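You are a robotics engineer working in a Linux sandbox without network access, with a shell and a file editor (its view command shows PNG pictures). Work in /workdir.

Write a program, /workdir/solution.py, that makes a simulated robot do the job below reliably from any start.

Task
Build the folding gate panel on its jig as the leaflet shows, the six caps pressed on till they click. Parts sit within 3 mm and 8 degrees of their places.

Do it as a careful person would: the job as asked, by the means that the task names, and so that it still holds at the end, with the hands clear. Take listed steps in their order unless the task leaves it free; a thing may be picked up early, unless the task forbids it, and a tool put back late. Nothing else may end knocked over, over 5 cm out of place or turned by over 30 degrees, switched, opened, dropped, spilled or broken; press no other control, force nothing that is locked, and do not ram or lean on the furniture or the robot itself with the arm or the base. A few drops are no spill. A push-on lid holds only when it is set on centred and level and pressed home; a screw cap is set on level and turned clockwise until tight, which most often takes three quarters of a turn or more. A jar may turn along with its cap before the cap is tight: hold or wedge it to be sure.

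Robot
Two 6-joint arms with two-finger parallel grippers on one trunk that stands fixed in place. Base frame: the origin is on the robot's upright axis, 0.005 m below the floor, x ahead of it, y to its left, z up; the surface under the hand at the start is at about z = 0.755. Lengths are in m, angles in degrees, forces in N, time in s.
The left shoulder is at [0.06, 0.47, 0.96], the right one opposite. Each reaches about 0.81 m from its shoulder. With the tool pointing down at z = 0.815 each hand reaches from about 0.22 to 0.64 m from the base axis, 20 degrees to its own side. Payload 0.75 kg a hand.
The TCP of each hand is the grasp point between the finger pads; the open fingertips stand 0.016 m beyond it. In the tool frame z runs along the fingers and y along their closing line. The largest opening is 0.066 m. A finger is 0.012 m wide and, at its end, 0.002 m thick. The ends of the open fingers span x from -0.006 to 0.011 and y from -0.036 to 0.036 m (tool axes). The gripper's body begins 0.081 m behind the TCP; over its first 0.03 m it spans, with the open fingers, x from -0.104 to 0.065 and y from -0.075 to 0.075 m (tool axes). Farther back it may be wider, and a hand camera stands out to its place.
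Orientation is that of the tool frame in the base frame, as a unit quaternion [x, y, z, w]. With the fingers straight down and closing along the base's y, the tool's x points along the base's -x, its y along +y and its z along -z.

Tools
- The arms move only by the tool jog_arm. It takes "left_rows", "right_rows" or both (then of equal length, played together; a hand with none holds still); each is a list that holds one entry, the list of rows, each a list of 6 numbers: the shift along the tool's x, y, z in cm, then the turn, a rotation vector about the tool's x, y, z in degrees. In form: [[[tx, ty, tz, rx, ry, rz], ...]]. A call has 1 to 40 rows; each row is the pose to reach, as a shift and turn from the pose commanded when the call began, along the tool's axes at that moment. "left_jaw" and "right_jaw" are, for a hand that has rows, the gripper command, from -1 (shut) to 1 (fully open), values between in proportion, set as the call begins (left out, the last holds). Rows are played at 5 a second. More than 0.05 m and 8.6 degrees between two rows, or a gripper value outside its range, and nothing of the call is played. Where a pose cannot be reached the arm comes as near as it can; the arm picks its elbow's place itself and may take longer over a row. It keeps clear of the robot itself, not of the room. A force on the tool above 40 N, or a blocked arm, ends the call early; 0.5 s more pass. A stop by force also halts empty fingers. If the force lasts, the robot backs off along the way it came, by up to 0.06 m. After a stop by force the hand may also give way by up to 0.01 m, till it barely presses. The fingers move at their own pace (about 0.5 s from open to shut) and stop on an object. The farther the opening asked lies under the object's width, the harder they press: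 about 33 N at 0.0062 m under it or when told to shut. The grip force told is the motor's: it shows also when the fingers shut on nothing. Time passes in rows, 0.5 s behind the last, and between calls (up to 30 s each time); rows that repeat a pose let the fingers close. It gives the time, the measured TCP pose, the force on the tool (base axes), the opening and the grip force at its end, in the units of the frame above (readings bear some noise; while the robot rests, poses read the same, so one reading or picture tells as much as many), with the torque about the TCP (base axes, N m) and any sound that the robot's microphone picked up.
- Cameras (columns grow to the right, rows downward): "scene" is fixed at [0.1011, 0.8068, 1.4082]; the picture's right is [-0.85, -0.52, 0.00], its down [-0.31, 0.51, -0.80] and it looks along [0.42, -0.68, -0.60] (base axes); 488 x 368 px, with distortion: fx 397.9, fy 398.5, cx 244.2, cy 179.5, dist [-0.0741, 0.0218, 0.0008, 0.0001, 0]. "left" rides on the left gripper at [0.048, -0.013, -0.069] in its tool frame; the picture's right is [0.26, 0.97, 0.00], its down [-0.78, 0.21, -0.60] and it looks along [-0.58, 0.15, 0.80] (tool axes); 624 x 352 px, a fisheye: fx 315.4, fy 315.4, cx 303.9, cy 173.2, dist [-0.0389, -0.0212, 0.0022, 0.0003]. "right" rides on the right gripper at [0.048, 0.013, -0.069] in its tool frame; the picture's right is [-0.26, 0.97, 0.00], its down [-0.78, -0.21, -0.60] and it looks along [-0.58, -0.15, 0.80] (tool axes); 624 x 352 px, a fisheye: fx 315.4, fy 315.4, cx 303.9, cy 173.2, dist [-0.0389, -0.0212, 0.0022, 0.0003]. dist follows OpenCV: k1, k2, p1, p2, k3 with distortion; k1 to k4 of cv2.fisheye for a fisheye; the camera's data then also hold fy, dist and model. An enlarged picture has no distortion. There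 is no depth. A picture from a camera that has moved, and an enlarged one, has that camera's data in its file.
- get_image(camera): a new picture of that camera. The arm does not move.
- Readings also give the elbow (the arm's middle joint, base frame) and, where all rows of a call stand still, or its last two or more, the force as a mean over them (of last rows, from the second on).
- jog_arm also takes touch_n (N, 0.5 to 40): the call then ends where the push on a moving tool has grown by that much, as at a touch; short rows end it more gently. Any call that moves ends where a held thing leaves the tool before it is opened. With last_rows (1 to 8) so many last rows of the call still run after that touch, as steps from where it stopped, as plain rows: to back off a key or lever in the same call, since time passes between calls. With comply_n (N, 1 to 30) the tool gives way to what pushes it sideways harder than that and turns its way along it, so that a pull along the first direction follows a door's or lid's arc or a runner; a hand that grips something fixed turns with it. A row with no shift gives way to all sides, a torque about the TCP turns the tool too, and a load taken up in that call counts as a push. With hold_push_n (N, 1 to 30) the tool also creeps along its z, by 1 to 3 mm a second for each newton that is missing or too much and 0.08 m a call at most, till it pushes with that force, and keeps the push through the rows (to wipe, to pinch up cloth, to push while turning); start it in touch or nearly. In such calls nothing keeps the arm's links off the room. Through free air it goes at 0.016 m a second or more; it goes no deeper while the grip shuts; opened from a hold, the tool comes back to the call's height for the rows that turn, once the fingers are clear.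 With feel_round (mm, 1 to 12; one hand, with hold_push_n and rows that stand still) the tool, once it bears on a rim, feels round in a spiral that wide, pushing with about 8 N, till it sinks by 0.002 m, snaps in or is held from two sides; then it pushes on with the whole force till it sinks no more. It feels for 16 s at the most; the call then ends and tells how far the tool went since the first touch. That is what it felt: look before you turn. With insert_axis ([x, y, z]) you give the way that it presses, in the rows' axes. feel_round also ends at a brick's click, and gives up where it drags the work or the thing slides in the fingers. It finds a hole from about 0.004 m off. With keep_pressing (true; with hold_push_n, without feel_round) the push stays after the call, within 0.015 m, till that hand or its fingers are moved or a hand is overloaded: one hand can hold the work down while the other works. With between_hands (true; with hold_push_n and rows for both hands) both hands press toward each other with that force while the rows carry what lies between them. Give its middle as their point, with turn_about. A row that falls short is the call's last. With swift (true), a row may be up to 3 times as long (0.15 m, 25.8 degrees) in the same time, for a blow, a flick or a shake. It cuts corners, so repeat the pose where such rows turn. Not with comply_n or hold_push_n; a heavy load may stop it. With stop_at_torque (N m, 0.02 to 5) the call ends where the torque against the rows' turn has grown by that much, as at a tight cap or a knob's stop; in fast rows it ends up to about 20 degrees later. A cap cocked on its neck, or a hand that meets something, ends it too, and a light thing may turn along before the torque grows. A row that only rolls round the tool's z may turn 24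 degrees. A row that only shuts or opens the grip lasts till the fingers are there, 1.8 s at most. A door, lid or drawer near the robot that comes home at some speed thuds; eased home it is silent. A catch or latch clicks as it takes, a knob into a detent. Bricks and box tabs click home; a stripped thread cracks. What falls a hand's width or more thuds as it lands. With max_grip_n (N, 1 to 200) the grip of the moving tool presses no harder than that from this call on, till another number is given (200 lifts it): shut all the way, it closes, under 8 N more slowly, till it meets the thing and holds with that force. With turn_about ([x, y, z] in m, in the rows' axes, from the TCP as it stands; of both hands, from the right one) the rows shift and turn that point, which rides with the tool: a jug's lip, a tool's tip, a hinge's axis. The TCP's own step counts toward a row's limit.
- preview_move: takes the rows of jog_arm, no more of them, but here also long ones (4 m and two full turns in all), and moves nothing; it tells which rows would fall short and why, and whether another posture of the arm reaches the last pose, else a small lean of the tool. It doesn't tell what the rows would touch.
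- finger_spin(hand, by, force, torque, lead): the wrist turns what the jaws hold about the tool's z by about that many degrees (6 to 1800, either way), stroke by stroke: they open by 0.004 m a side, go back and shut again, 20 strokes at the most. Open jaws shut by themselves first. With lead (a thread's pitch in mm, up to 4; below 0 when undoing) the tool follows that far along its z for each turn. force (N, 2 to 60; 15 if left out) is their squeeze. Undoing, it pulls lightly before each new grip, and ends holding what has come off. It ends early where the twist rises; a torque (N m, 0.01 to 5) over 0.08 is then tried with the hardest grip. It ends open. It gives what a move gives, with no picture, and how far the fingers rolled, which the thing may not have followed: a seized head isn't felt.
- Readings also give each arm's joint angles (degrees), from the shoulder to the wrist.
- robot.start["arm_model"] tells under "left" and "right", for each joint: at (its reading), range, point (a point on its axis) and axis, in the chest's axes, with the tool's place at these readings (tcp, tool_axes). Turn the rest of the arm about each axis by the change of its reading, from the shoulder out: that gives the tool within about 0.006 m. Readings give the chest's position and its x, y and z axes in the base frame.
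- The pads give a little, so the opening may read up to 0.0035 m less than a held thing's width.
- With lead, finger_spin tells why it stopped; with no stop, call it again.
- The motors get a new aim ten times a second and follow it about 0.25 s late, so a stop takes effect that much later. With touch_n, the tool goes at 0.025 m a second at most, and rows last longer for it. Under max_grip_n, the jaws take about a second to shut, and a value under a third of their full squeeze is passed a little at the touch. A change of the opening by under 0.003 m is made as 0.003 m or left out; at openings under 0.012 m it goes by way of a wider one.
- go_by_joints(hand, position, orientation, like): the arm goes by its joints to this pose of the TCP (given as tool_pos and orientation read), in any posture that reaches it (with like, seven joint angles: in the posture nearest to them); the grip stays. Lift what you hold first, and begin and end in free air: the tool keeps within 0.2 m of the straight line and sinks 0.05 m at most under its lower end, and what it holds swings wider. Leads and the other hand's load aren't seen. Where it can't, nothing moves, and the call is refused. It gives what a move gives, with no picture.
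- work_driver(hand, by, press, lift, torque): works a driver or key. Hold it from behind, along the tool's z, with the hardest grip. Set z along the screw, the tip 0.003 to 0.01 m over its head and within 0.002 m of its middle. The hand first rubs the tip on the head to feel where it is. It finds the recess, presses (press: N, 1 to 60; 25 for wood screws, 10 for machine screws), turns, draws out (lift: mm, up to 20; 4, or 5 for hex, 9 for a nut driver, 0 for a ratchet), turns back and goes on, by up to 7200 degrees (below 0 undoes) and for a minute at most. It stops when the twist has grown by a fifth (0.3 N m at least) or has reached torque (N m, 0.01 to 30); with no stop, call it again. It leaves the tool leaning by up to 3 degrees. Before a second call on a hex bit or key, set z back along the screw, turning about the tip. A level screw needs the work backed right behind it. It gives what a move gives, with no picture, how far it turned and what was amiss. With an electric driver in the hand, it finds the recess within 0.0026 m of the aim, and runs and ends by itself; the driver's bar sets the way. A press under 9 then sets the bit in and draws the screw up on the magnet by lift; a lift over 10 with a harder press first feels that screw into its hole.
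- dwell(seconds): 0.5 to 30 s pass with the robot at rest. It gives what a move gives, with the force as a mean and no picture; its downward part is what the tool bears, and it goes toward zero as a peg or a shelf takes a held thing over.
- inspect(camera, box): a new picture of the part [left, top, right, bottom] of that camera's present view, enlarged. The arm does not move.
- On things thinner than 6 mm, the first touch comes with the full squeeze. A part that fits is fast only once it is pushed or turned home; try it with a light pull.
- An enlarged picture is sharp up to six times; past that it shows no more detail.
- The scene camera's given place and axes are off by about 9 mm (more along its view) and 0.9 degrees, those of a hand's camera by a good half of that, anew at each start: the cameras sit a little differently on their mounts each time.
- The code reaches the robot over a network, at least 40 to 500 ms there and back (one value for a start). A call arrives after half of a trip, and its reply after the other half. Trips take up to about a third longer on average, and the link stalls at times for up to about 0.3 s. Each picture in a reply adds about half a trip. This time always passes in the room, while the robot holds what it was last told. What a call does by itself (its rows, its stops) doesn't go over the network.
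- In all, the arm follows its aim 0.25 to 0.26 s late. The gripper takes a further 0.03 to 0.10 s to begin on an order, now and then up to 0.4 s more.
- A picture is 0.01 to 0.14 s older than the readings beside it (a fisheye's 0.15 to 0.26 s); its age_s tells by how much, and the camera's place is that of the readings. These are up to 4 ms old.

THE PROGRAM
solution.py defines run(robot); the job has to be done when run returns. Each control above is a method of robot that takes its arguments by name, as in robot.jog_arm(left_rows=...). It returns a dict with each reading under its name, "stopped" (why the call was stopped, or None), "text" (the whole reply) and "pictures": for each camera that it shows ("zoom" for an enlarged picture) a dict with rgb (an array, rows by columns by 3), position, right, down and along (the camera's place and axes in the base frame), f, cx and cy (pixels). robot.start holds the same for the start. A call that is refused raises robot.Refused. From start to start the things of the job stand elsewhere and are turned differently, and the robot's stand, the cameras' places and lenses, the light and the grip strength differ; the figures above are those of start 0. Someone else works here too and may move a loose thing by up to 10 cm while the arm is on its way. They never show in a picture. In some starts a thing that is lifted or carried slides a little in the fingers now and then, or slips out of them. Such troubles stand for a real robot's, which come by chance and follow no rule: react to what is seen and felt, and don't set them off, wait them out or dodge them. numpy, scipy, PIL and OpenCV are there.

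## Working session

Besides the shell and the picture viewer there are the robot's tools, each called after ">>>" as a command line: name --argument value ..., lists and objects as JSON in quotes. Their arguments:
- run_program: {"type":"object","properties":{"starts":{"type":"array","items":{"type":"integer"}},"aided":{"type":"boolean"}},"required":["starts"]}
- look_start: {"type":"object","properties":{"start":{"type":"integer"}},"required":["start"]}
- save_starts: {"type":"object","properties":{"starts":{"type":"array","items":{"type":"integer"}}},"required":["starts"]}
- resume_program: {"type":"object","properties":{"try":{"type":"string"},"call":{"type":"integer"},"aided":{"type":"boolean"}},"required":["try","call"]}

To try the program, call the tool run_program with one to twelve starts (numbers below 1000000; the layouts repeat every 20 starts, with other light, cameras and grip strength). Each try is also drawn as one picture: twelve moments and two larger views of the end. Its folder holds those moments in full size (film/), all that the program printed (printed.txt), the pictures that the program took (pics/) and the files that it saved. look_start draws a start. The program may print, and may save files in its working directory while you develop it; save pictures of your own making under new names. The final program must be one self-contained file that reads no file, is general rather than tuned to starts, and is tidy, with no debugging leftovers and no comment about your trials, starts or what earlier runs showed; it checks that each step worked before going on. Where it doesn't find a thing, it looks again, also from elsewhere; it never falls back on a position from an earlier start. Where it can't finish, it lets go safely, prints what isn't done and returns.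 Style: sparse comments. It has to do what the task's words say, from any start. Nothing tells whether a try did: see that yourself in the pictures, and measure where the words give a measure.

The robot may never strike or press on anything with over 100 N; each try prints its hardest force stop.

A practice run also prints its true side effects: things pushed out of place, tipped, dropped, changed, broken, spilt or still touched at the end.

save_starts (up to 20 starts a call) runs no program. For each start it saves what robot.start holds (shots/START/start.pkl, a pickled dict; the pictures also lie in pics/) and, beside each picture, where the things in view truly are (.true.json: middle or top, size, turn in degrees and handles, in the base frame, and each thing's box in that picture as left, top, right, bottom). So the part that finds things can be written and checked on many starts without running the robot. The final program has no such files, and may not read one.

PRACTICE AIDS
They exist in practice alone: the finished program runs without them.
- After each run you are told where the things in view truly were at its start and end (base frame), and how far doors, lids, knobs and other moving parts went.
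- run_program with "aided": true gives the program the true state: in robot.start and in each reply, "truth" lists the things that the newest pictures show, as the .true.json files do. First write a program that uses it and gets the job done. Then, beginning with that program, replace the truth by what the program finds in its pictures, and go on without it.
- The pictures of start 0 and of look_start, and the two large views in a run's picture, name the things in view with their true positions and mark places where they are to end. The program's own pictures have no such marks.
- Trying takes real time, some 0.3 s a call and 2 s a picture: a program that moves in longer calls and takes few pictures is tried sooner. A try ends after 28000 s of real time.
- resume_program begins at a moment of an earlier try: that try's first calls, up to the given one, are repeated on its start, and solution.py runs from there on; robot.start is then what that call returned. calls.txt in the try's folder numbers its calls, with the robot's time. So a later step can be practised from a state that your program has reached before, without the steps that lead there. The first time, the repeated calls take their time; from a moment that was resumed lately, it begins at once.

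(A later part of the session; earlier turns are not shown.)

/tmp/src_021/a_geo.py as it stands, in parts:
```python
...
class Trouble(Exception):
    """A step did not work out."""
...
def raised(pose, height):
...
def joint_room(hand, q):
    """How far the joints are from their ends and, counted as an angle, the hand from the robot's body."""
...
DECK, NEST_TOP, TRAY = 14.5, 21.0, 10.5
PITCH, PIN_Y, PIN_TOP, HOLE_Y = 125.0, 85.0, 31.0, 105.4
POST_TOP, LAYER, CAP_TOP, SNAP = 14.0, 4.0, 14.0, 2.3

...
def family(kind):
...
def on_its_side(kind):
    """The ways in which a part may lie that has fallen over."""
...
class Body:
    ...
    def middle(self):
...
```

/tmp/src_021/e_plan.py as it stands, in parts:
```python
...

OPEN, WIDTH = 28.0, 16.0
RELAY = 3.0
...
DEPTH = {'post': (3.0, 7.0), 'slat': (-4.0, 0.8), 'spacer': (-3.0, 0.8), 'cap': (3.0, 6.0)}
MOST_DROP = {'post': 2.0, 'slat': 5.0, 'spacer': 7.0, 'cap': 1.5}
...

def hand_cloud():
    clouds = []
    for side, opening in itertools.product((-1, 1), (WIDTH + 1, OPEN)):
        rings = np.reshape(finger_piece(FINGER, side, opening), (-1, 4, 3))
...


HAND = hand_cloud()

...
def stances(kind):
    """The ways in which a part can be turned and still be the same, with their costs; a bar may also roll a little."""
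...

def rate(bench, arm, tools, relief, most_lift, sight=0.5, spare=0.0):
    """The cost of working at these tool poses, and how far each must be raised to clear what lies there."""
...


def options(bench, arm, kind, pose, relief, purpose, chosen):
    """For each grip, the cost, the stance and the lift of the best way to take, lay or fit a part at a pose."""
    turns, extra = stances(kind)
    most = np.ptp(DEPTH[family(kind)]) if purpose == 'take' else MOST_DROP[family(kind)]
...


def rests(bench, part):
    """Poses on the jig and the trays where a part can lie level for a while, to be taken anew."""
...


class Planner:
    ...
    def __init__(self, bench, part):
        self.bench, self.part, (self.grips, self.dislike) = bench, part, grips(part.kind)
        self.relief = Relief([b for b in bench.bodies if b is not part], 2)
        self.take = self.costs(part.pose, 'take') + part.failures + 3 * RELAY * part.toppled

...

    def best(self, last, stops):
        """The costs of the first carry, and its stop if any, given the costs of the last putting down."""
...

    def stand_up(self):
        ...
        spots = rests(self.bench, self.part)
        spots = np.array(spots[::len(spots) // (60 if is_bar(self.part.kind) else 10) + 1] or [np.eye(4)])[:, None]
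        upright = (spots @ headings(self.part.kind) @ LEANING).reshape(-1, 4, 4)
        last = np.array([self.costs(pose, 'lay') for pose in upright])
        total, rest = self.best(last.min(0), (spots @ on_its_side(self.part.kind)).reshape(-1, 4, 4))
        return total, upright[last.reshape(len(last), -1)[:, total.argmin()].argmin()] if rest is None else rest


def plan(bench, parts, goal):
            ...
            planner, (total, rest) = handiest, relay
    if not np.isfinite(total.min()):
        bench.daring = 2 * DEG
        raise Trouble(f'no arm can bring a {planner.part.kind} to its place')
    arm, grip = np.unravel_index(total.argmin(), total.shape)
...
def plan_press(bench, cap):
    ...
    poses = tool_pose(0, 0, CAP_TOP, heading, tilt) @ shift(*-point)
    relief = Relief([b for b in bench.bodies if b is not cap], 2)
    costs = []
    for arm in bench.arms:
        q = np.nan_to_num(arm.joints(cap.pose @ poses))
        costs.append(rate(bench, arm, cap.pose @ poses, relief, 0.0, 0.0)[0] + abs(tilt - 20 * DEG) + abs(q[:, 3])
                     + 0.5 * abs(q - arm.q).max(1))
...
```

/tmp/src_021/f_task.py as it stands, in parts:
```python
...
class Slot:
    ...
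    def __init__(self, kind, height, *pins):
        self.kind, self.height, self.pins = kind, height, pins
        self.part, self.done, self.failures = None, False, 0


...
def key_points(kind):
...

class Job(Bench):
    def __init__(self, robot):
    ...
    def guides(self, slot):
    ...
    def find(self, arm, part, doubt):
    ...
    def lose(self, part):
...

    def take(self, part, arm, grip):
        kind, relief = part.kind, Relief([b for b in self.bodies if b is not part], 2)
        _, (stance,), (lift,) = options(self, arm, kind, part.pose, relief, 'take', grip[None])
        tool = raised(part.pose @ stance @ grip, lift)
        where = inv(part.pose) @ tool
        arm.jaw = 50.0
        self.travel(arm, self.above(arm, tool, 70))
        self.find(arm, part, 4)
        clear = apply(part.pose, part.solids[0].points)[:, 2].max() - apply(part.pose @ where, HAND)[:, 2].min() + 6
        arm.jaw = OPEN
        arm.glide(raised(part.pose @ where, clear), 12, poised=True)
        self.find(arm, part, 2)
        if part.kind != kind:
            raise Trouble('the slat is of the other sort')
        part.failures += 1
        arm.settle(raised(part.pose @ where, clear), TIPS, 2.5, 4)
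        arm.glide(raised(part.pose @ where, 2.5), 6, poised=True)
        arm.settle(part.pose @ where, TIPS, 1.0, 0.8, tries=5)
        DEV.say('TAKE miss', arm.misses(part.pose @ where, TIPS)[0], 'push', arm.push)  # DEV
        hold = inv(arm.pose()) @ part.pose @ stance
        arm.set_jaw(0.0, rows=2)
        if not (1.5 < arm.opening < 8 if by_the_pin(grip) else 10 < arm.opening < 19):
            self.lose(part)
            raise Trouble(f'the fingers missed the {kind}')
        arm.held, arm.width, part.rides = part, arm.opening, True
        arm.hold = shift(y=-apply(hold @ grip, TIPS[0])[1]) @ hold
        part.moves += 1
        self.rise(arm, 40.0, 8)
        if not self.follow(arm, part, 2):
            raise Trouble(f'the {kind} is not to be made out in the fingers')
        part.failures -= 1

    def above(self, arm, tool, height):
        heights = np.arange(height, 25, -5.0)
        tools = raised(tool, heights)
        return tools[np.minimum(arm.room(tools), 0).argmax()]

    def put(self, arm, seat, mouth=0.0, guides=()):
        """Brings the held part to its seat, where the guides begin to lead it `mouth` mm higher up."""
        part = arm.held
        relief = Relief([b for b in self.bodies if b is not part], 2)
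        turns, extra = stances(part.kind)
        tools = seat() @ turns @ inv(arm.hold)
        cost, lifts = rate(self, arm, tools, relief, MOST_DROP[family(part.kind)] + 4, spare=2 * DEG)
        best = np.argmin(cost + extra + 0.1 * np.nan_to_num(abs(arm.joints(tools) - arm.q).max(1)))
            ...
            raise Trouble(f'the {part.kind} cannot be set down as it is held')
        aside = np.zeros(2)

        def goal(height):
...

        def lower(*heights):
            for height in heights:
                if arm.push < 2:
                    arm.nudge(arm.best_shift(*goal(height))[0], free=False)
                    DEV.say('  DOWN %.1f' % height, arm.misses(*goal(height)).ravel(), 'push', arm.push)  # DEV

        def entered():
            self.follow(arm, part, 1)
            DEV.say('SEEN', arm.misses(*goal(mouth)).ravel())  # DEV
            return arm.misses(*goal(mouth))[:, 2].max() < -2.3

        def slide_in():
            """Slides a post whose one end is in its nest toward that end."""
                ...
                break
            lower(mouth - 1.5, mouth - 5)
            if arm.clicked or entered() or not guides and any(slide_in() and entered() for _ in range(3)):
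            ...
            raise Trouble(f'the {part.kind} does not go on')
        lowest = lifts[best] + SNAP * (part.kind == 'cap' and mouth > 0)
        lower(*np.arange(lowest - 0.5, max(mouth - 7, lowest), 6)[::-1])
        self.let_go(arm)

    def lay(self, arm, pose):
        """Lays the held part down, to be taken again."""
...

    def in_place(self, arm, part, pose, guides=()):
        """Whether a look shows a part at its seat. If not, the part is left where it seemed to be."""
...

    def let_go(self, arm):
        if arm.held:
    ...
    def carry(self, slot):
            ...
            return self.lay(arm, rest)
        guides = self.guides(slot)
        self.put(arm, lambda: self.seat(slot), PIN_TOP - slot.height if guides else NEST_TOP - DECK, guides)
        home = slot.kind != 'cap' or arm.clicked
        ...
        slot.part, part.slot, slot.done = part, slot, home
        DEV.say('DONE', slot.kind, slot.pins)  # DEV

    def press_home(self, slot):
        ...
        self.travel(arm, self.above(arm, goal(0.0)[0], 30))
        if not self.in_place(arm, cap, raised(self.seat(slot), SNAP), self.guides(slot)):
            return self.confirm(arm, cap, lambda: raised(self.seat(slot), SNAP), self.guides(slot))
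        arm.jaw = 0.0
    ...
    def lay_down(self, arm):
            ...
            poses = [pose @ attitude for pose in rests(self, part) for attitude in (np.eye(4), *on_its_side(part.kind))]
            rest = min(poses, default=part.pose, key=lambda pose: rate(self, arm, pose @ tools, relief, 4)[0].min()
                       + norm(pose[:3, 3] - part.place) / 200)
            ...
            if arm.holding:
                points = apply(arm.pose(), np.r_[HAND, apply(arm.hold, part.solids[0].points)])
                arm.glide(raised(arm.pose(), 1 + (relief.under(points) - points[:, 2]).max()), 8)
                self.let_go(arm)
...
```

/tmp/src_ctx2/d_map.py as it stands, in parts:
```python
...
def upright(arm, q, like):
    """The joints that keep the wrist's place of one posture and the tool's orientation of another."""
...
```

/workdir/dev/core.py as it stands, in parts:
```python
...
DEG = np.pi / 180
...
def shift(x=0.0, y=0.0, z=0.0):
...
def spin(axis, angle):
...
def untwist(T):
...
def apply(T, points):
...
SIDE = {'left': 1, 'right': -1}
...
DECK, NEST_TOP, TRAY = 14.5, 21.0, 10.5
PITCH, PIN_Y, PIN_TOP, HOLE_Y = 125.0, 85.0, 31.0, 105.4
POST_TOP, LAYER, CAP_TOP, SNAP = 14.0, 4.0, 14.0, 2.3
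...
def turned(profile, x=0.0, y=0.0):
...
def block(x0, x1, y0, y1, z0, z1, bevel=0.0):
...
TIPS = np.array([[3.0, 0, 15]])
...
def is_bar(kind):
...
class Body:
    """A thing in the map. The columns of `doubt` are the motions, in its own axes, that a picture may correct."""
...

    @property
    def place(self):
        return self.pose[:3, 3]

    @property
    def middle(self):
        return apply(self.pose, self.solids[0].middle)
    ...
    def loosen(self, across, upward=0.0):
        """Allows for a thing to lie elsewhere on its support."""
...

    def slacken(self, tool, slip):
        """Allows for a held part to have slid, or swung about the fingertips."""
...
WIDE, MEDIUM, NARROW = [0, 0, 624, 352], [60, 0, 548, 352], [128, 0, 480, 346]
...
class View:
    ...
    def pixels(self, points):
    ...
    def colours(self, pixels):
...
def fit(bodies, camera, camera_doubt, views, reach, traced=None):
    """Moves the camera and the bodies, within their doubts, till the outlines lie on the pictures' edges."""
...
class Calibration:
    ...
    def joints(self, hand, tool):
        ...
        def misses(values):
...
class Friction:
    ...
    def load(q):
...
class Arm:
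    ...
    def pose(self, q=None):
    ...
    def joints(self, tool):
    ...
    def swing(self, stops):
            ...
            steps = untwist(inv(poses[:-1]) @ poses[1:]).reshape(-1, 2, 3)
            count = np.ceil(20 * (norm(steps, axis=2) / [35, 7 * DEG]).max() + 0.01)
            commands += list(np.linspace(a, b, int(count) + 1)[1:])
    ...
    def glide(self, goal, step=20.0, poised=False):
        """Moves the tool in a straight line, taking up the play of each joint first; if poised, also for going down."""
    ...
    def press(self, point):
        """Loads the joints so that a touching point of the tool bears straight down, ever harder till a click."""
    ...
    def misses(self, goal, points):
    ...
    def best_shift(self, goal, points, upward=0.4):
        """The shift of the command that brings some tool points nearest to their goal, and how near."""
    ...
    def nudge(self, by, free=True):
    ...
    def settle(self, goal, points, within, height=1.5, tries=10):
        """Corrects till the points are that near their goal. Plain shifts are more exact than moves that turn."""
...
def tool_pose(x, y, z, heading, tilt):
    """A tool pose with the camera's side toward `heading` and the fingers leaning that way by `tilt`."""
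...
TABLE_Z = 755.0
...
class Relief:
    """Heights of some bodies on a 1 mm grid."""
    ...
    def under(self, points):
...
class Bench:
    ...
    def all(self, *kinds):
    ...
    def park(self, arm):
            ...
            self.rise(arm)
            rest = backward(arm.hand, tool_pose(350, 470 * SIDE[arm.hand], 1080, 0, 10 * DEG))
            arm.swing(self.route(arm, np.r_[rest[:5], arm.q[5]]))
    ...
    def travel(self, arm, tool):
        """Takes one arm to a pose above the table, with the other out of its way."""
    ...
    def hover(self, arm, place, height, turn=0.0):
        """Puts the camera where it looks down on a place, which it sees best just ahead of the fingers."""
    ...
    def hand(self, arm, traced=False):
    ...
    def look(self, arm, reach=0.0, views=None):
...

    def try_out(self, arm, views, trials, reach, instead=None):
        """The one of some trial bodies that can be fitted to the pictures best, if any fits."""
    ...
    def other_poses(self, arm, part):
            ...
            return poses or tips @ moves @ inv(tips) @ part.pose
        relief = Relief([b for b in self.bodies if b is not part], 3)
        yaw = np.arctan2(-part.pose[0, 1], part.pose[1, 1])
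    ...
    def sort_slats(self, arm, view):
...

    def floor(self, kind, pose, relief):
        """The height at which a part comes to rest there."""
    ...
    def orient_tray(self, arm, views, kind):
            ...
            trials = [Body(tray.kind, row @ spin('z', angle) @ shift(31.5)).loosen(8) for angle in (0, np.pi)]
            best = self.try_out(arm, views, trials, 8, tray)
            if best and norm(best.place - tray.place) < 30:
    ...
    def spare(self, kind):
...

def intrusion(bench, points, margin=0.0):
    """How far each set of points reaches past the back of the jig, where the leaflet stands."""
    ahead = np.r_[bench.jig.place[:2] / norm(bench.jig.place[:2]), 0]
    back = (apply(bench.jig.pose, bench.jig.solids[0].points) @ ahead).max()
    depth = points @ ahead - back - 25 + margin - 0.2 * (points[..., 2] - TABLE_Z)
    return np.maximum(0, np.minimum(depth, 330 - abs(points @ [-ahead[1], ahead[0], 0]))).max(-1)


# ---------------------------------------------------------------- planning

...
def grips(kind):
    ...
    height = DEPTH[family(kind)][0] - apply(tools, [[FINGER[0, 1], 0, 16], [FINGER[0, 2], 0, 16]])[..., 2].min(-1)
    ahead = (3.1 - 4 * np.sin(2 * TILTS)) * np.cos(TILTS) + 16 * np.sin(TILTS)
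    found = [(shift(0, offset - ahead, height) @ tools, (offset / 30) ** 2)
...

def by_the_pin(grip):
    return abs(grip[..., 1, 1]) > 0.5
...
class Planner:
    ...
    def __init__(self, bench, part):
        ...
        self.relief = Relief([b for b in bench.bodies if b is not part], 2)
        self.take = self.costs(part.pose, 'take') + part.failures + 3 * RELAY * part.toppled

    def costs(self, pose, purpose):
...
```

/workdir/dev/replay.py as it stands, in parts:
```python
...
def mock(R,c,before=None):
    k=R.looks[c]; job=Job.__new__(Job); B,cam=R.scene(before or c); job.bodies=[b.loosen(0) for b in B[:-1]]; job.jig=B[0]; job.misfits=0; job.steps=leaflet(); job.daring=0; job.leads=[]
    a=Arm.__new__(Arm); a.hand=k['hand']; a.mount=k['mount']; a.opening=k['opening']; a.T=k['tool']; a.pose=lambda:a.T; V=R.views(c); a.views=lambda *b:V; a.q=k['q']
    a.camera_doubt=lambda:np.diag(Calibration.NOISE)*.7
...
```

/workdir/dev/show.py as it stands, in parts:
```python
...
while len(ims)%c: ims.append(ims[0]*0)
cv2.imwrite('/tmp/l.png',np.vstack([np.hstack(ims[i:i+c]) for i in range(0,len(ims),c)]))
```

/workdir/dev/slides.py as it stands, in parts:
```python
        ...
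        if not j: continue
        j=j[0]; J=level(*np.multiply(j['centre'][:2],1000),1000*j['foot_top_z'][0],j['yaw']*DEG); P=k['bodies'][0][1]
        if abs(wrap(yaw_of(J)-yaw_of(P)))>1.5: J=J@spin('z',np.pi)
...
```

```bash
cd /workdir; cp -r src /tmp/src_028; python - <<'E'
import sys; sys.path.insert(0,'dev')
from ed import *
f='a_geo.py'
between(f,"    def slacken(self",None,'''    def slacken(self, tool, slip, swivel=0.0):
        """Allows for a held part to have slid, or swung about the fingertips."""
        seen = inv(self.pose) @ tool
        turns = np.c_[seen[:3, :3] * ([0.004, 0.02, 0.004] if is_bar(self.kind) else [0.002, 0.01, 0.002]),
                      [0, 0, swivel]]
        swings = np.cross(apply(seen, TIPS[0]), turns.T).T
        slides = seen[:3, :3] * [0.9, 0.6, 0.6] * [[1], [1], [1 if is_bar(self.kind) or self.toppled else 0.4]]
        self.doubt = slip * np.block([[slides, swings], [np.zeros((3, 3)), turns]])
        return self
''')
f='d_map.py'
sub(f,"tool_pose(350, 470 * SIDE","tool_pose(320, 440 * SIDE")
between(f,"    def try_out(self","        relief = Relief([b for b in self.bodies if b is not part], 3)",'''    def try_out(self, arm, views, trials, reach, instead=None, handicap=lambda body: 0.05):
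        """The one of some trial bodies that can be fitted to the pictures best, if it beats the body it stands for."""
        for body in trials:
            near = [b for b in self.bodies if b is not instead
                    and norm(b.place - body.place) < b.solids[0].radius + body.solids[0].radius + 60]
            fit([body, self.hand(arm)] + near, arm.pose() @ arm.mount, np.zeros((6, 0)), views,
                np.clip(3 * abs(body.doubt).max(), 1.5, reach), traced=1)
        body = max(trials, key=lambda b: b.quality - handicap(b) - 3 / (b.edges + 10))
        DEV.event('try', kind=body.kind, pose=body.pose, all=[(round(b.match, 2), round(b.detail, 2), round(b.edges)) for b in trials])  # DEV
        if instead: DEV.say('  retry %.2f %.2f' % (instead.match, instead.detail), body.match, body.detail, trials.index(body), body.middle - instead.middle)  # DEV
        if body.match > 0.55 and body.edges > 25 and not (instead and body.quality < instead.quality + handicap(body)):
            return body.loosen(0)
        return None

    def follow(self, arm, part, doubt):
        """Corrects a part's pose by a look; where it fits badly, tries how else it may lie. Tells if it was seen."""
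        def unfix(body, scale, upward=0.0):
            if part.rides:
                return body.slacken(arm.pose(), scale * doubt, 0.015 * arm.by_the_pin)
            return body.loosen(scale * doubt, upward * is_bar(part.kind))

        def handicap(body):
            way = untwist(inv(part.pose) @ body.pose)
            far = 0.03 * norm(body.middle - part.middle) + 0.15 * norm(way[3:])
            return 0.08 + min(far, 0.15) if part.rides else 0.05 if is_bar(part.kind) else 0.05 + 0.03 * body.toppled
        views, before = arm.views(WIDE, NARROW), arm.pose() @ arm.hold if part.rides else part.pose
        unfix(part, 1)
        DEV_hold = arm.hold  # DEV
        good = self.look(arm, 2.5 * doubt, views)
        if min(part.match, part.detail) < (0.59 if is_bar(part.kind) and part.rides else 0.75):
            trials = [unfix(Body(part.kind, before), 0.3), unfix(Body(part.kind, before), 3, 5)]
            trials += [unfix(Body(part.kind, pose), 2 / doubt) for pose in self.other_poses(arm, part)]
            best = self.try_out(arm, views, trials, 12, part, handicap)
            if best:
                part.pose, arm.hold = best.pose, inv(arm.pose()) @ best.pose
                part.match, part.detail = best.match, best.detail
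        self.sort_slats(arm, views[1])
        if part.kind == 'cap' and part.match > 0.5 and abs(part.pose[2, 2]) > 0.9 and not part.rides:
            self.sort_cap(arm, views[1], part)
        DEV.say('  %s %.2f %.2f/%d w %.1f' % ('load' if part.rides else 'part', part.match, part.detail, part.edges, arm.opening), untwist(inv(DEV_hold) @ arm.hold if part.rides else inv(before) @ part.pose) / [1, 1, 1, DEG, DEG, DEG])  # DEV
        return (good or part.rides) and part.match > 0.5

    def other_poses(self, arm, part):
        poses = list(part.pose @ shift(y=np.array([-7.0, 7, -14, 14, -22, 22]))) if is_bar(part.kind) else []
        if part.rides:
            tips = arm.pose() @ shift(*TIPS[0])
            moves = [shift(-4.0), shift(4.0), shift(z=4.0)]
            if part.kind == 'spacer':
                moves += [spin('y', -25 * DEG), spin('y', 25 * DEG)]
            if arm.by_the_pin:
                poses, tips, moves = [], shift(*tips[:3, 3]), spin('z', np.arange(-45, 46, 5) * DEG)
            return poses or tips @ moves @ inv(tips) @ part.pose
''')
sub(f,'''    def floor(self, kind''','''    def sort_cap(self, arm, view, cap):
        """Tells by its dark hole if a cap stands on its head."""
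        rings = np.reshape(turned([(1.2, 0), (4.8, 0)]), (2, -1, 3)) + cap.middle + [0, 0, CAP_TOP / 2]
        inner, outer = np.median(view.colours(view.pixels(apply(inv(arm.pose() @ arm.mount), rings))).mean(-1), 1) + 2
        if (inner < 0.55 * outer) != cap.toppled:
            cap.pose = cap.pose @ shift(z=CAP_TOP) @ spin('y', np.pi)

    def floor(self, kind''')
sub(f,"best = self.try_out(arm, views, trials, 8, tray)","best = self.try_out(arm, views, trials, 8, tray, lambda body: -1.0)")
between(f,"def intrusion(",None,'''def intrusion(bench, points, margin=0.0):
    """How far each set of points reaches behind the jig, where the leaflet stands, or past the trays' ends."""
    seen = spin('z', -np.arctan2(*bench.jig.place[1::-1]))
    ahead, aside, up = np.moveaxis(apply(seen, points), -1, 0)
    back = apply(seen @ bench.jig.pose, bench.jig.solids[0].points)[:, 0].max()
    depth = np.minimum(ahead - back - 25 + margin - 0.2 * (up - TABLE_Z), 330 - abs(aside))
    ends = [-300, 300] + [apply(seen, tray.place)[1] for tray in bench.all('tray')]
    return np.max([0 * up, depth, aside - max(ends) - 270 + margin, min(ends) - 270 - aside + margin], (0, -1))
''')
f='c_arm.py'
sub(f,'''    @property
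    def command(self):''','''    @property
    def by_the_pin(self):
        return bool(self.held) and self.width < 9

    @property
    def command(self):''')
sub(f,"count = np.ceil(20 * (norm","count = np.ceil((60 if self.by_the_pin else 20) * (norm")
f='e_plan.py'
between(f,"    ahead = (3.1 - 4","def by_the_pin",'''    ahead = (3.1 - 5.5 * np.sin(2 * TILTS)) * np.cos(TILTS) + 16 * np.sin(TILTS)
    found = [(shift(0, offset - ahead, height) @ tools, (offset / 30) ** 2)
             for offset in (range(-60, 61, 12) if is_bar(kind) else [0])]
    pinch = shift(-3.1, 0, -13.3)
    if kind == 'cap':
        found += [(tool_pose(0, 0, z, 90 * DEG, TILTS + side * DEG) @ pinch, cost)
                  for side in (-90, 90) for z, cost in ((7, 0), (10, 0.75))]
        found.append((shift(z=7.0) @ spin('x', np.array([-90, 90]) * DEG) @ pinch, 4))
    if kind == 'post':
        found += [(tool_pose(0, y, 23.5, 0, TILTS + side * DEG) @ pinch, 6)
                  for side in (-90, 0, 90) for y in (-PIN_Y, PIN_Y)]
    return np.concatenate([poses for poses, _ in found]), np.array([cost for poses, cost in found for _ in poses])


''')
sub(f,"""        self.take = self.costs(part.pose, 'take') + part.failures + 3 * RELAY * part.toppled
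""","""        in_the_way = (abs(apply(inv(bench.jig.pose), part.place)[:2]) < [150, 125]).all()
        self.take = self.costs(part.pose, 'take') + part.failures + RELAY * (3 * part.toppled + 2 * (not in_the_way))
""")
E
python dev/build.py; cat > /tmp/t1.py <<'E'
import sys,time; sys.path.insert(0,'/workdir/dev')
import core; from core import *
job=DEV.restore('/workdir/runs/024_start37/cp/1119.pkl',vars(core))
slot=[s for s in job.steps[5] if not s.done][0]
for flip in (0,1):
  if flip: p=job.spare('cap')[0]; p.pose=job.jig.pose@shift(93,-40,DECK+14)@spin('y',np.pi); p.moves=0
  for i in range(5):
    t=time.time(); part,arm,grip,rest=plan(job,job.spare('cap'),job.seat(slot)); print('%.1fs'%(time.time()-t),grip[:3,1].round(1),None if rest is None else rest[2,2].round(2))
    if rest is None: break
    part.pose=rest@inv(LEANING) if 0.7<rest[2,2]<.99 else rest; part.moves+=1
E
python /tmp/t1.py
```

```text
[-1 0s] PLAN cap right tilt 180 off -2 cost 23.93 rest [-308.34   52.55   18.3     0.  ]
3.1s [0. 0. 1.] 0.0
[-1 0s] PLAN cap right tilt 70 off 2 cost 16.77 rest [-346.18  -14.21   13.5    -0.52]
2.6s [ 1. -0.  0.] 0.94
[-1 0s] PLAN cap right tilt 27 off 3 cost 6.1 
0.0s [ 1. -0.  0.] NoneTraceback (most recent call last):
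  File "/tmp/t1.py", line 8, in <module>
    t=time.time(); part,arm,grip,rest=plan(job,job.spare('cap'),job.seat(slot)); print('%.1fs'%(time.time()-t),grip[:3,1].round(1),None if rest is None else rest[2,2].round(2))
                                      ~~~~^^^^^^^^^^^^^^^^^^^^^^^^^^^^^^^^^^^^^
  File "/workdir/dev/core.py", line 1449, in plan
    raise Trouble(f'no arm can bring a {planner.part.kind} to its place')
core.Trouble: no arm can bring a cap to its place
```

```bash
cd /workdir; cat > /tmp/t1.py <<'E'
import sys,time; sys.path.insert(0,'/workdir/dev')
import core; from core import *
job=DEV.restore('/workdir/runs/024_start37/cp/1119.pkl',vars(core)); job.daring=0
slot=[s for s in job.steps[5] if not s.done][0]
for xy in ((62,-100),(-62,100),(100,0),(-330,0)):
  p=job.spare('cap')[0]; p.pose=job.jig.pose@shift(*xy,(DECK if xy[0]>-200 else TRAY)+14)@spin('y',np.pi); p.moves=0
  print(xy)
  for i in range(6):
    try: part,arm,grip,rest=plan(job,job.spare('cap'),job.seat(slot))
    except Trouble as t: print(t); break
    if rest is None: break
    print('   ->',rest[2,2].round(2))
    part.pose=rest@inv(LEANING) if 0.7<rest[2,2]<.99 else rest; part.moves+=1
# reachability map of small parts on the finished lattice
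say=DEV.say; DEV.say=lambda *a:None
rel=Relief([b for b in job.bodies if b is not p],2); low=Relief([b for b in job.bodies if b.kind in('jig','post')],8)
for kind,att in (('spacer',np.eye(4)),('cap',np.eye(4)),('cap',shift(z=14)@spin('y',np.pi))):
    G,_=grips(kind); n=ok=0
    for y in np.arange(-115,116,15):
        row=''
        for x in np.arange(12,120,6):
            pose=job.jig.pose@shift(x,y,DECK)
            if low.under(pose[:3,3])>TABLE_Z+DECK+1: row+=' '; continue
            c=min(options(job,a,kind,pose@att,rel,'take',G)[0].min() for a in job.arms); n+=1; ok+=np.isfinite(c); row+='.' if np.isfinite(c) else '#'
        if kind=='spacer': print(row)
    print(kind,ok,n)
E
python /tmp/t1.py
```

```text
(62, -100)
[-1 0s] PLAN cap left tilt 135 off 1 cost 17.99 rest [360.64  49.83  18.3   -2.18]
   -> 0.0
[-1 0s] PLAN cap left tilt 70 off 2 cost 16.77 rest [353.67  49.21  13.5   -3.01]
   -> 0.94
[-1 0s] PLAN cap left tilt 27 off 3 cost 6.14 
(-62, 100)
[-1 0s] PLAN cap right tilt 135 off 1 cost 16.6 rest [-384.26   19.03   18.3    -2.22]
   -> 0.0
[-1 0s] PLAN cap right tilt 70 off 2 cost 16.77 rest [-346.18  -14.21   13.5    -0.52]
   -> 0.94
[-1 0s] PLAN cap right tilt 27 off 3 cost 6.1 
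(100, 0)
no arm can bring a cap to its place
(-330, 0)
[-1 0s] PLAN cap right tilt -135 off -1 cost 22.6 rest [-340.13  -10.69   18.3    -1.93]
   -> 0.0
[-1 0s] PLAN cap right tilt 70 off 2 cost 16.77 rest [-346.18  -14.21   13.5    -0.52]
   -> 0.94
[-1 0s] PLAN cap right tilt 27 off 3 cost 6.1 
  ##..........#   
   #..........#   
  ####.......##   
 #####......##### 
 ######..######## 
 ################ 
 ################ 
 ################ 
 ##############.# 
 ################ 
 ################ 
 ######....###### 
 ####........#### 
  #...........##  
  .............   
  .............   
spacer 85 238
cap 109 238
cap 62 238
```

```bash
cd /workdir; cat > dev/slips.py <<'E'
import sys,glob,os,pickle,numpy as np
for f in sorted(glob.glob('/workdir/runs/*/log.pkl')):
    if os.path.basename(os.path.dirname(f))<(sys.argv[1] if len(sys.argv)>1 else '0'): continue
    try: L,E=pickle.load(open(f,'rb'))
    except Exception: continue
    out=[];picks=0
    for h in('left','right'):
        g=None
        for i,(n,k,r) in enumerate(L):
            if not r or h+'_gripper_width' not in r: continue
            w=r[h+'_gripper_width']; p=np.array(r[h+'_tool_pos'])*1000
            if g is None and .01<w<.018 and r[h+'_grip_force']>10: g=(r['time_s'],p); picks+=1
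            elif g and w<.005: out.append('%d: %.0fs dz%.0f d%.0f'%(i,r['time_s']-g[0],(p-g[1])[2],np.linalg.norm((p-g[1])[:2]))); g=None
            elif g and w>.02: g=None
    if picks>5 or out: print(f.split('/')[-2].replace('_start','/'),picks,*out,end=' | ')
E
python dev/slips.py
```

```text
017/19 8 | 018/19 15 | 018/7 14 672: 72s dz64 d318 | 019/0 11 328: 3s dz38 d1 | 019/10 21 68: 5s dz60 d2 | 019/12 15 | 019/17 22 | 019/2 15 | 019/3 28 471: 2s dz38 d0 490: 2s dz39 d2 | 019/4 22 | 019/5 21 | 019/6 24 | 019/8 19 41: 3s dz42 d4 762: 2s dz42 d1 | 020/11 17 569: 2s dz36 d2 | 020/20 26 | 020/21 10 | 020/22 22 113: 3s dz42 d0 | 020/28 22 | 020/35 29 129: 7s dz65 d1 | 020/37 12 | 024/11 25 | 024/20 31 | 024/21 17 | 024/22 17 573: 8s dz142 d75 | 024/28 23 | 024/35 15 516: 8s dz115 d21 | 024/37 22 126: 2s dz39 d1 | 028/20 11 | 028/37 15 | 
```

```bash
cd /workdir; python - <<'E'
import sys; sys.path.insert(0,'dev')
from ed import *
f='e_plan.py'
sub(f,"OPEN, WIDTH = 28.0, 16.0","OPEN, AJAR, WIDTH = 28.0, 22.0, 16.0")
sub(f,"def hand_cloud():","def hand_cloud(widest):")
sub(f,"(WIDTH + 1, OPEN)","(WIDTH + 1, widest)")
sub(f,"HAND = hand_cloud()","HANDS = {opening: hand_cloud(opening) for opening in (OPEN, AJAR)}")
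sub(f,"for side in (-90, 90) for z, cost in ((7, 0), (10, 0.75))]","for side, z, cost in ((-90, 7, 0), (90, 7, 0), (-90, 10, 0.75), (90, 10, 0.75), (180, 7, 1))]")
between(f,"def rate(","def rests(",'''class Space:
    """The room for the hand around a part."""

    def __init__(self, bench, part, opening=OPEN):
        self.bench, self.kind, self.opening, self.hand = bench, part.kind, opening, HANDS[opening]
        self.relief = Relief([b for b in bench.bodies if b is not part], 2 if opening == OPEN else 0)

    def rate(self, arm, tools, most_lift, sight=0.5, spare=0.0):
        """The cost of working at these tool poses, and how far each must be raised to clear what lies there."""
        cost, lift = np.full(tools.shape[:-2], np.inf), np.zeros(tools.shape[:-2])
        near = (tools[..., 2, 2] < -0.6) & (abs(tools[..., 2, 1]) < 0.4)
        q = arm.joints(tools[near])
        room = np.minimum(joint_room(arm.hand, q), arm.room(raised(tools[near], 45.0)) + 3 * DEG)
        room += self.bench.daring + spare
        near[near], q, room = room > 0, q[room > 0] / DEG, room[room > 0]
        if near.any():
            points = apply(tools[near], self.hand)
            margin = np.clip(0.7 + 0.1 * (10 - self.hand[:, 2]), 0.7, 7 if self.opening == OPEN else 1)
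            lift[near] = np.maximum(0, (self.relief.under(points) + margin - points[..., 2]).max(-1))
            aslant = abs(np.arcsin(tools[near][:, 2, 0]) - 30 * DEG) / (25 * DEG)
            cost[near] = (np.exp(-room / (3 * DEG)) + (np.maximum(0, -q[:, 2] - 25) / 20) ** 2
                          + (np.maximum(0, 30 - q[:, 4]) / 12) ** 2 + 0.3 * intrusion(self.bench, points)
                          + 0.1 * lift[near] + sight * aslant ** 1.5 + 3 * abs(tools[near][:, 2, 1]))
        cost[lift > most_lift] = np.inf
        return cost, lift

    def options(self, arm, pose, purpose, chosen):
        """For each grip, the cost, the stance and the lift of the best way to take, lay or fit the part at a pose."""
        turns, extra = stances(self.kind)
        most = np.ptp(DEPTH[family(self.kind)]) if purpose == 'take' else MOST_DROP[family(self.kind)]
        cost, lift = self.rate(arm, pose @ turns @ chosen[:, None], most if abs(pose[2, 2]) > 0.7 else 0.5,
                               2.0 if purpose == 'fit' else 0.5)
        cost += np.where(by_the_pin(chosen)[:, None], np.where(extra > 0, np.inf, 6.0 * (purpose == 'fit')), extra)
        best = np.arange(len(chosen)), cost.argmin(1)
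        return cost[best], turns[best[1]], lift[best]


''')
between(f,"        self.relief = Relief([b for b in bench.bodies if b is not part], 2)\n        in_the","    def best(",'''        self.space = Space(bench, part)
        self.take = self.costs(part.pose, 'take')
        if not np.isfinite(self.take.min()):
            self.take = self.costs(part.pose, 'take', Space(bench, part, AJAR))
        in_the_way = (abs(apply(inv(bench.jig.pose), part.place)[:2]) < [150, 125]).all()
        self.take += part.failures + RELAY * (3 * part.toppled + 2 * (not in_the_way))

    def costs(self, pose, purpose, space=None):
        """By arm and grip."""
        return self.dislike / 2 + [(space or self.space).options(arm, pose, purpose, self.grips)[0]
                                   for arm in self.bench.arms]

''')
sub(f,'''        spots = np.array(spots[::len(spots) // (60 if is_bar(self.part.kind) else 10) + 1] or [np.eye(4)])[:, None]
''','''        spots = np.array(spots[::len(spots) // (60 if is_bar(self.part.kind) else 10) + 1] or [np.eye(4)])[:, None]
        as_it_lies = spots[:, 0] @ shift(z=self.part.solids[0].middle[2]) @ shift(*-self.part.middle) @ self.part.pose
''')
sub(f,'''        return total, upright[last''','''        if not np.isfinite(total.min()):
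            return min([(self.take + self.costs(pose, 'lay'), pose) for pose in as_it_lies], key=lambda t: t[0].min())
        return total, upright[last''')
sub(f,'''    relief = Relief([b for b in bench.bodies if b is not cap], 2)
    costs = []
''','''    space, costs = Space(bench, cap), []
''')
sub(f,"rate(bench, arm, cap.pose @ poses, relief, 0.0, 0.0)","space.rate(arm, cap.pose @ poses, 0.0, 0.0)")

f='f_task.py'
between(f,"    def take(self","        hold = inv(arm.pose())",'''    def take(self, part, arm, grip):
        kind = part.kind
        for opening in (OPEN, AJAR):
            space = Space(self, part, opening)
            (cost,), (stance,), (lift,) = space.options(arm, part.pose, 'take', grip[None])
            if np.isfinite(cost):
                break
        where = inv(part.pose) @ raised(part.pose @ stance @ grip, lift)

        def goal(height):
            return raised(part.pose @ where, height)
        arm.jaw = 50.0
        self.travel(arm, self.above(arm, goal(0.0), 70))
        self.find(arm, part, 4)
        clear = apply(part.pose, part.solids[0].points)[:, 2].max() - apply(goal(0.0), space.hand)[:, 2].min() + 6
        arm.jaw = opening
        arm.glide(goal(clear), 12, poised=True)
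        self.find(arm, part, 2)
        if part.kind != kind:
            raise Trouble('the slat is of the other sort')
        part.failures += 1
        for attempt in range(3):
            if attempt:
                arm.glide(raised(arm.pose(), clear), 6)
            arm.settle(goal(clear), TIPS, 2.5 if opening == OPEN and not attempt else 1.0, 4)
            arm.glide(goal(2.5), 6, poised=True)
            arm.settle(goal(0.0), TIPS, 1.0, 0.8, tries=6)
            if lift > 3 and arm.push < 1.5:
                # A thin part that lies flat is best taken with the fingertips on its support.
                arm.nudge(arm.best_shift(goal(-1.2), TIPS, 1.0)[0], free=False)
            miss = arm.misses(goal(0.0), TIPS)[0]
            DEV.say('TAKE miss', miss, 'push', arm.push, 'lift', lift)  # DEV
            if norm(miss[:2]) < 2.8 and miss[2] < 2 + attempt:
                break
        else:
            raise Trouble(f'the fingers do not get round the {kind}')
''')
sub(f,'''        relief = Relief([b for b in self.bodies if b is not part], 2)
        turns, extra''','''        turns, extra''')
sub(f,"rate(self, arm, tools, relief, MOST_DROP","Space(self, part).rate(arm, tools, MOST_DROP")
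between(f,"        def lower(*heights)","        def slide_in",'''        def lower(*heights):
            for height in heights + heights[-1:]:
                if arm.push < (5 if part.kind == 'cap' and guides else 2) and arm.misses(*goal(height))[:, 2].min() > 1:
                    arm.nudge(arm.best_shift(*goal(height))[0], free=False)
                    DEV.say('  DOWN %.1f' % height, arm.misses(*goal(height)).ravel(), 'push', arm.push)  # DEV

        def entered():
            self.follow(arm, part, 1)
            DEV.say('SEEN', arm.misses(*goal(mouth)).ravel())  # DEV
            return arm.misses(*goal(mouth))[:, 2].max() < -0.45 * depth

''')
sub(f,'''        aside = np.zeros(2)
''','''        lowest = lifts[best] + SNAP * (part.kind == 'cap' and mouth > 0)
        aside, depth = np.zeros(2), np.clip(mouth - lowest - 1, 5, 8)
''')
sub(f,"lower(mouth - 1.5, mouth - 5)","lower(mouth - 1.5, mouth - depth)")
between(f,"        lowest = lifts[best] + SNAP * (part.kind == 'cap' and mouth > 0)\n        lower(","    def lay(",'''        lower(*np.arange(lowest - 0.5, max(mouth - depth - 2, lowest), 6)[::-1])
        if part.kind == 'cap' and guides and not arm.clicked:
            arm.press(arm.hold[:3, 3])
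        self.let_go(arm)

''')
between(f,"    def in_place(","    def let_go(",'''    def in_place(self, arm, slot, part, strict=False):
        """Whether a look shows a part at its seat. If not, the part is left where it seemed to be."""
        part.pose = seat = raised(self.seat(slot), SNAP * (part.kind == 'cap' and not slot.done))
        for body in (part, *self.guides(slot)):
            body.loosen(0.6)
        views = arm.views(WIDE, NARROW)
        seen = self.look(arm, 4, views) and max(part.match, self.coloured(arm, views[1], part)) > 0.55
        off = apply(inv(seat) @ part.pose, key_points(part.kind)) - key_points(part.kind)
        DEV.say('PUT %.2f %.2f/%.0f col %.2f' % (part.match, part.detail, part.edges, self.coloured(arm, views[1], part)), off[:, :2].ravel())  # DEV
        if is_bar(part.kind) and min(part.match, part.detail) < 0.7:
            trials = [Body(part.kind, seat @ pose).loosen(2) for pose in perches(part.kind, slot.mouth)]
            wrong = self.try_out(arm, views, trials, 6, part, lambda body: 0.1)
            if wrong:
                part.pose, part.match = wrong.pose, wrong.match
            if wrong or strict and part.detail <= 0.6:
                return False
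        return seen and abs(off).max() < 3.5

    def confirm(self, arm, slot, part):
        """Makes sure, if need be from elsewhere, that a part sits where it should."""
        for turn in (None, 0.0, 0.8):
            if turn is not None:
                self.hover(arm, self.seat(slot)[:3, 3], 200, turn)
            if self.in_place(arm, slot, part, strict=not turn):
                return
        if part.slot or part.match < 0.5:
            self.lose(part)
        raise Trouble(f'the {part.kind} does not lie as it should')

''')
between(f,"        guides = self.guides(slot)\n        self.put(","        DEV.say('DONE'",'''        self.put(arm, lambda: self.seat(slot), slot.mouth, self.guides(slot))
        if slot.kind == 'cap' and arm.clicked:
            part.pose = self.seat(slot)
        else:
            self.confirm(arm, slot, part)
        slot.part, part.slot, slot.done = part, slot, slot.kind != 'cap' or arm.clicked
''')
sub(f,'''        if not self.in_place(arm, cap, raised(self.seat(slot), SNAP), self.guides(slot)):
            return self.confirm(arm, cap, lambda: raised(self.seat(slot), SNAP), self.guides(slot))''','''        if not self.in_place(arm, slot, cap):
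            return self.confirm(arm, slot, cap)''')
sub(f,'''        self.part, self.done, self.failures = None, False, 0
''','''        self.mouth = NEST_TOP - DECK if kind == 'post' else PIN_TOP - height
        self.part, self.done, self.failures = None, False, 0
''')
sub(f,'''class Job(Bench):''','''def perches(kind, mouth):
    """The ways in which a bar may lie at its seat without being in it."""
    pitches = spin('x', np.array([-mouth, mouth]) / (2 * HOLE_Y))
    return [*raised(pitches, mouth / 2), shift(z=mouth), *on_its_side(kind)]


class Job(Bench):''')
sub(f,"        relief = Relief([b for b in self.bodies if b is not part], 2)\n        try:","        space = Space(self, part)\n        try:")
sub(f,"rate(self, arm, pose @ tools, relief, 4)","space.rate(arm, pose @ tools, 4)")
sub(f,"np.r_[HAND, apply","np.r_[space.hand, apply")
sub(f,"1 + (relief.under","1 + (space.relief.under")
sub('a_geo.py',"14.0, 4.0, 14.0, 2.3","14.0, 4.0, 14.0, 1.5")
E
python dev/build.py; sed -i 's/^rel=Relief.*; low/low/; s/options(job,a,kind,pose@att,rel,/rel.options(a,pose@att,/; s/G,_=grips(kind);/G,_=grips(kind); p.kind=kind; rel=Space(job,p,AJAR);/; s/for xy in ((62,-100),(-62,100),(100,0),(-330,0))/for xy in ((100,0),)/' /tmp/t1.py; python /tmp/t1.py; grep -n "HAND\b\|rate(\|options(" src/*.py | cut -c1-140
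```

```text
(100, 0)
[-1 0s] PLAN cap left tilt -153 off -1 cost 10.09 rest [305.62 111.86  24.5   -0.  ]
   -> -1.0
[-1 0s] PLAN cap left tilt 135 off 1 cost 25.6 rest [360.64  49.83  18.3   -2.18]
   -> 0.0
[-1 0s] PLAN cap left tilt 70 off 2 cost 16.77 rest [353.67  49.21  13.5   -3.01]
   -> 0.94
[-1 0s] PLAN cap left tilt 27 off 3 cost 6.14 
  .............   
   ............   
  ##..........#   
 ####........#### 
 ######....###### 
 ################ 
 ################ 
 ...##########... 
 ...##########... 
 ################ 
 ################ 
 #####.....###### 
 ###.........#### 
  #............#  
  .............   
  .............   
spacer 111 238
cap 127 238
cap 127 238
src/a_geo.py:134:                               for k, b in enumerate(hull.neighbors[a]) if face[a] < face[b]])
src/b_vis.py:50:    for index, body in enumerate(bodies):
src/b_vis.py:63:    for index, body in enumerate(bodies):
src/b_vis.py:137:        for index, body in enumerate(bodies):
src/b_vis.py:188:    for index, body in enumerate(bodies[:traced]):
src/e_plan.py:68:    def rate(self, arm, tools, most_lift, sight=0.5, spare=0.0):
src/e_plan.py:87:    def options(self, arm, pose, purpose, chosen):
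src/e_plan.py:91:        cost, lift = self.rate(arm, pose @ turns @ chosen[:, None], most if abs(pose[2, 2]) > 0.7 else 0.5,
src/e_plan.py:133:        return self.dislike / 2 + [(space or self.space).options(arm, pose, purpose, self.grips)[0]
src/e_plan.py:188:        costs.append(space.rate(arm, cap.pose @ poses, 0.0, 0.0)[0] + abs(tilt - 20 * DEG) + abs(q[:, 3])
src/f_task.py:79:            (cost,), (stance,), (lift,) = space.options(arm, part.pose, 'take', grip[None])
src/f_task.py:134:        cost, lifts = Space(self, part).rate(arm, tools, MOST_DROP[family(part.kind)] + 4, spare=2 * DEG)
src/f_task.py:297:            rest = min(poses, default=part.pose, key=lambda pose: space.rate(arm, pose @ tools, 4)[0].min()
```

```bash
cd /workdir; sed -i "s/a.q=k\['q'\]$/a.q=k['q']; a.width=k['opening']/" dev/replay.py; cat > /tmp/t2.py <<'E'
import sys; sys.path.insert(0,'/workdir/dev')
from replay import *
def test(run,c):
    R=Run(run); job,arm,V=mock(R,c)
    l=[l for n,l in lines(run,'DONE') if n>=c][0]; kind=l.split('DONE ')[1].split(' (')[0]; pins=eval(l[l.index('(('):])
    for s in job.steps[0]:
        s.part=min(job.all('post'),key=lambda p:norm(p.place-job.seat(s)[:3,3]))
    slot=[s for st in job.steps for s in st if s.kind==kind and s.pins==pins][0]
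    part=min(job.all(kind),key=lambda p:norm(p.place-job.seat(slot)[:3,3]))
    print(run,c,job.in_place(arm,slot,part,True))
for run,c in (('37',564),('11',358),('11',440),('21',259),('28',315),('35',433),('37',484)): test('024_start'+run,c)
c=[n for n,l in lines('024_start24','PUT') if ' 0.08/' in l][0]; test('024_start24',c)
R=Run('024_start24')
for n,l in lines('024_start24',' part '):
    if c-45<n<c:
        job,arm,V=mock(R,n); p=min(job.all('post'),key=lambda p:norm(p.place[:2]-arm.pose()[:2,3])); job.follow(arm,p,2); print(p.toppled)
E
python /tmp/t2.py | cut -c1-110
```

```text
Traceback (most recent call last):
  File "/tmp/t2.py", line 11, in <module>
    for run,c in (('37',564),('11',358),('11',440),('21',259),('28',315),('35',433),('37',484)): test('024_start'+run,c)
                                                                                                 ~~~~^^^^^^^^^^^^^^^^^^^
  File "/tmp/t2.py", line 10, in test
    print(run,c,job.in_place(arm,slot,part,True))
                ~~~~~~~~~~~~^^^^^^^^^^^^^^^^^^^^
  File "/workdir/dev/core.py", line 1693, in in_place
    seen = self.look(arm, 4, views) and max(part.match, self.coloured(arm, views[1], part)) > 0.55
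           ~~~~~~~~~^^^^^^^^^^^^^^^
  File "/workdir/dev/core.py", line 959, in look
    good = (self.register(arm, views, camera, doubt, sought, reach)
            ~~~~~~~~~~~~~^^^^^^^^^^^^^^^^^^^^^^^^^^^^^^^^^^^^^^^^^^
  File "/workdir/dev/core.py", line 994, in register
    DEV.looked(arm, self, 'look', arm.hand[0], 'reach %.0f match %.0f/%.0f jig %.2f %.2f' % (reach, matched, edges, self.jig.match, self.jig.detail), 'cam', untwist(inv(camera) @ found) / [1, 1, 1, DEG, DEG, DEG])  # DEV
    ~~~~~~~~~~^^^^^^^^^^^^^^^^^^^^^^^^^^^^^^^^^^^^^^^^^^^^^^^^^^^^^^^^^^^^^^^^^^^^^^^^^^^^^^^^^^^^^^^^^^^^^^^^^^^^^^^^^^^^^^^^^^^^^^^^^^^^^^^^^^^^^^^^^^^^^^^^^^^^^^^^^^^^^^^^^^^^^^^^^^^^^^^^^^^^^^^^^^^^^^^^^^^^^^^
  File "/workdir/dev/devhook.py", line 15, in looked
    event('look',hand=arm.hand,q=arm.q.copy(),tool=arm.pose(),mount=arm.mount.copy(),white=arm.white,opening=arm.opening,bodies=[(b.kind,b.pose.copy(),b.rides,b.edges,b.match,b.doubt.copy()) for b in world.bodies])
                                                                                           ^^^^^^^^^
AttributeError: 'Arm' object has no attribute 'white'
```

```bash
cd /workdir; sed -i "s/a.width=k\['opening'\]$/a.width=k['opening']; a.white=k['white']/" dev/replay.py; python /tmp/t2.py 2>&1 | grep -v look | sed 's/\[-1 0s\]//; s/  */ /g' | cut -c1-80 | tr '\n' ';' | cut -c1-2500
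```

```text
 PUT 0.87 0.21/217 col 0.48 [ 1.54 -0.88 0.04 -0.89]; retry 0.87 0.21 0.91 0.72 0 [ 1.04 -0.24 6.5 ];024_start37 564 False; PUT 0.89 0.59/288 col 0.54 [-0.27 -0.22 -0.1 -0.22]; retry 0.89 0.59 0.74 0.36 0 [0.89 0.6 8.49];024_start11 358 False; PUT 0.87 0.39/297 col 0.49 [0.3 0.39 0.32 0.39]; retry 0.87 0.39 0.72 0.44 0 [0.06 1.05 8.49];024_start11 440 False; PUT 0.93 0.48/280 col 0.51 [-0.94 0.4 -0.68 0.4 ]; retry 0.93 0.48 0.73 0.18 1 [ 0.81 -0.52 8.49];024_start21 259 False; PUT 0.86 0.46/292 col 0.55 [0.45 0.27 0.89 0.27]; retry 0.86 0.46 0.71 0.21 0 [0.93 0.48 8.49];024_start28 315 False; PUT 0.90 0.60/296 col 0.44 [-0.1 -0.2 -0.31 -0.2 ]; retry 0.90 0.60 0.73 0.46 1 [ 0.51 -2.57 8.49];024_start35 433 False; PUT 0.87 0.52/291 col 0.45 [ 0.26 0.65 -0.05 0.65]; retry 0.87 0.52 0.71 0.22 0 [0.62 0.16 8.49];024_start37 484 False; PUT 0.78 0.03/227 col 1.00 [-0.61 -0.04 -1.24 -0.04]; retry 0.78 0.03 0.85 0.07 0 [1.83 1.44 3.25];024_start24 204 False; retry 0.18 0.11 0.18 0.17 9 [-0.04 2.45 0.8 ]; part 0.18 0.11/148 w 50.2 [0. 0. 0. 0. 0. 0.];False; retry 0.80 0.42 0.81 0.6 1 [-2.65 -3.02 1.51]; part 0.81 0.60/273 w 49.9 [-0.26 3.42 1.54 -4.59 0. -0.28];False; retry 0.73 0.57 0.73 0.57 0 [-0. -0.01 0. ]; part 0.73 0.57/297 w 28.0 [-0. -0.39 -0.03 0. -0. 0. ];False;
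```

```bash
cd /workdir; cat > /tmp/t3.py <<'E'
import sys; sys.path.insert(0,'/workdir/dev')
from replay import *
R=Run('024_start24'); ims=[]
for n in [n for n,l in lines('024_start24',' part ') if 160<n<204][1:]:
    job,arm,V=mock(R,n); p=min(job.all('post'),key=lambda p:norm(p.place[:2]-arm.pose()[:2,3])); job.follow(arm,p,2); print(n,[e for e in DEV.EV if e[1]=='try'][-1][2]['all'])
    B=job.bodies+[job.hand(arm)]
    for v in V[:1]: ims.append(cv2.resize(DEV.draw(edges_at(B,arm.pose()@arm.mount,v))[40:440,100:500],(560,560)))
    print([(t['centre'],t['tilt'],t['foot_top_z']) for t in R.L[n][2]['truth'] if 'post' in t['name']], p.place)
cv2.imwrite('/tmp/l.png',np.hstack(ims)[...,::-1])
E
python /tmp/t3.py 2>&1 | grep -v look
```

```text
[-1 0s]   retry 0.73 0.57 0.73 0.57 0 [-0.   -0.01  0.  ]
[-1 0s]   part 0.73 0.57/297 w 28.0 [-0.   -0.39 -0.03  0.   -0.    0.  ]
170 [(np.float64(0.73), np.float64(0.57), 297), (np.float64(0.68), np.float64(0.54), 294), (np.float64(0.61), np.float64(0.07), 293), (np.float64(0.62), np.float64(0.03), 298), (np.float64(0.6), np.float64(0.07), 288), (np.float64(0.59), np.float64(0.03), 303), (np.float64(0.57), np.float64(0.07), 286), (np.float64(0.57), np.float64(0.03), 306), (np.float64(0.77), np.float64(0.37), 311), (np.float64(0.76), np.float64(0.29), 372), (np.float64(0.7), np.float64(0.16), 337)]
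[([0.538, -0.78, 0.789], 0, [0.774, 0.805]), ([0.448, -0.693, 0.789], 0, [0.774, 0.805]), ([0.327, -0.563, 0.768], 90, [0.76, 0.776])] [ 329.2  -569.59  757.07]
```

View /tmp/l.png

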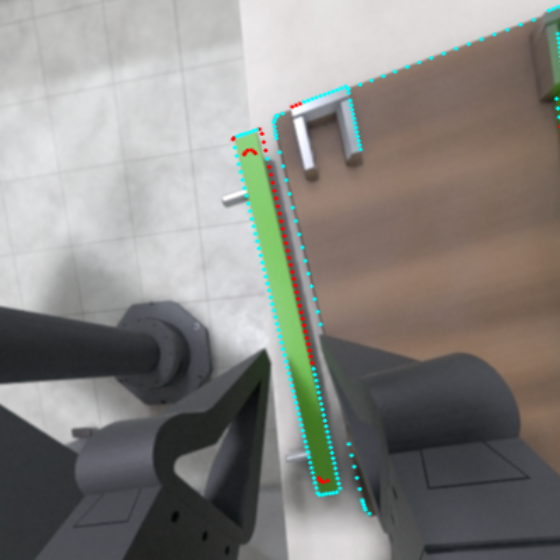

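```bash
cd /workdir; cat > /tmp/t3.py <<'E'
import sys; sys.path.insert(0,'/workdir/dev')
from replay import *
R=Run('024_start24'); ims=[]
job,arm,V=mock(R,170); p=min(job.all('post'),key=lambda p:norm(p.place[:2]-arm.pose()[:2,3]))
tr=[Body('post',q).loosen(2) for q in job.other_poses(arm,p)[-2:]]; job.try_out(arm,V,tr,12,p)
cam=arm.pose()@arm.mount
for t in tr:
    B=[t]+[b for b in job.bodies if b is not p]+[job.hand(arm)]; e=edges_at(B,cam,V[0]); print(t.match,t.detail,t.middle)
    for y in (-95,95): ims.append(crop(e,V[0].pixels(apply(inv(cam)@t.pose,[0,y,7])),45,280))
cv2.imwrite('/tmp/l.png',np.hstack(ims)[...,::-1])
E
python /tmp/t3.py 2>&1 | grep -v look
```

```text
[-1 0s]   retry 0.73 0.00 0.76 0.29 0 [ 1.84  2.62 -1.24]
0.760752688172043 0.2914285714285714 [ 330.34 -567.65  762.8 ]
0.7062314540059347 0.15434782608695652 [ 328.66 -569.34  762.8 ]
```

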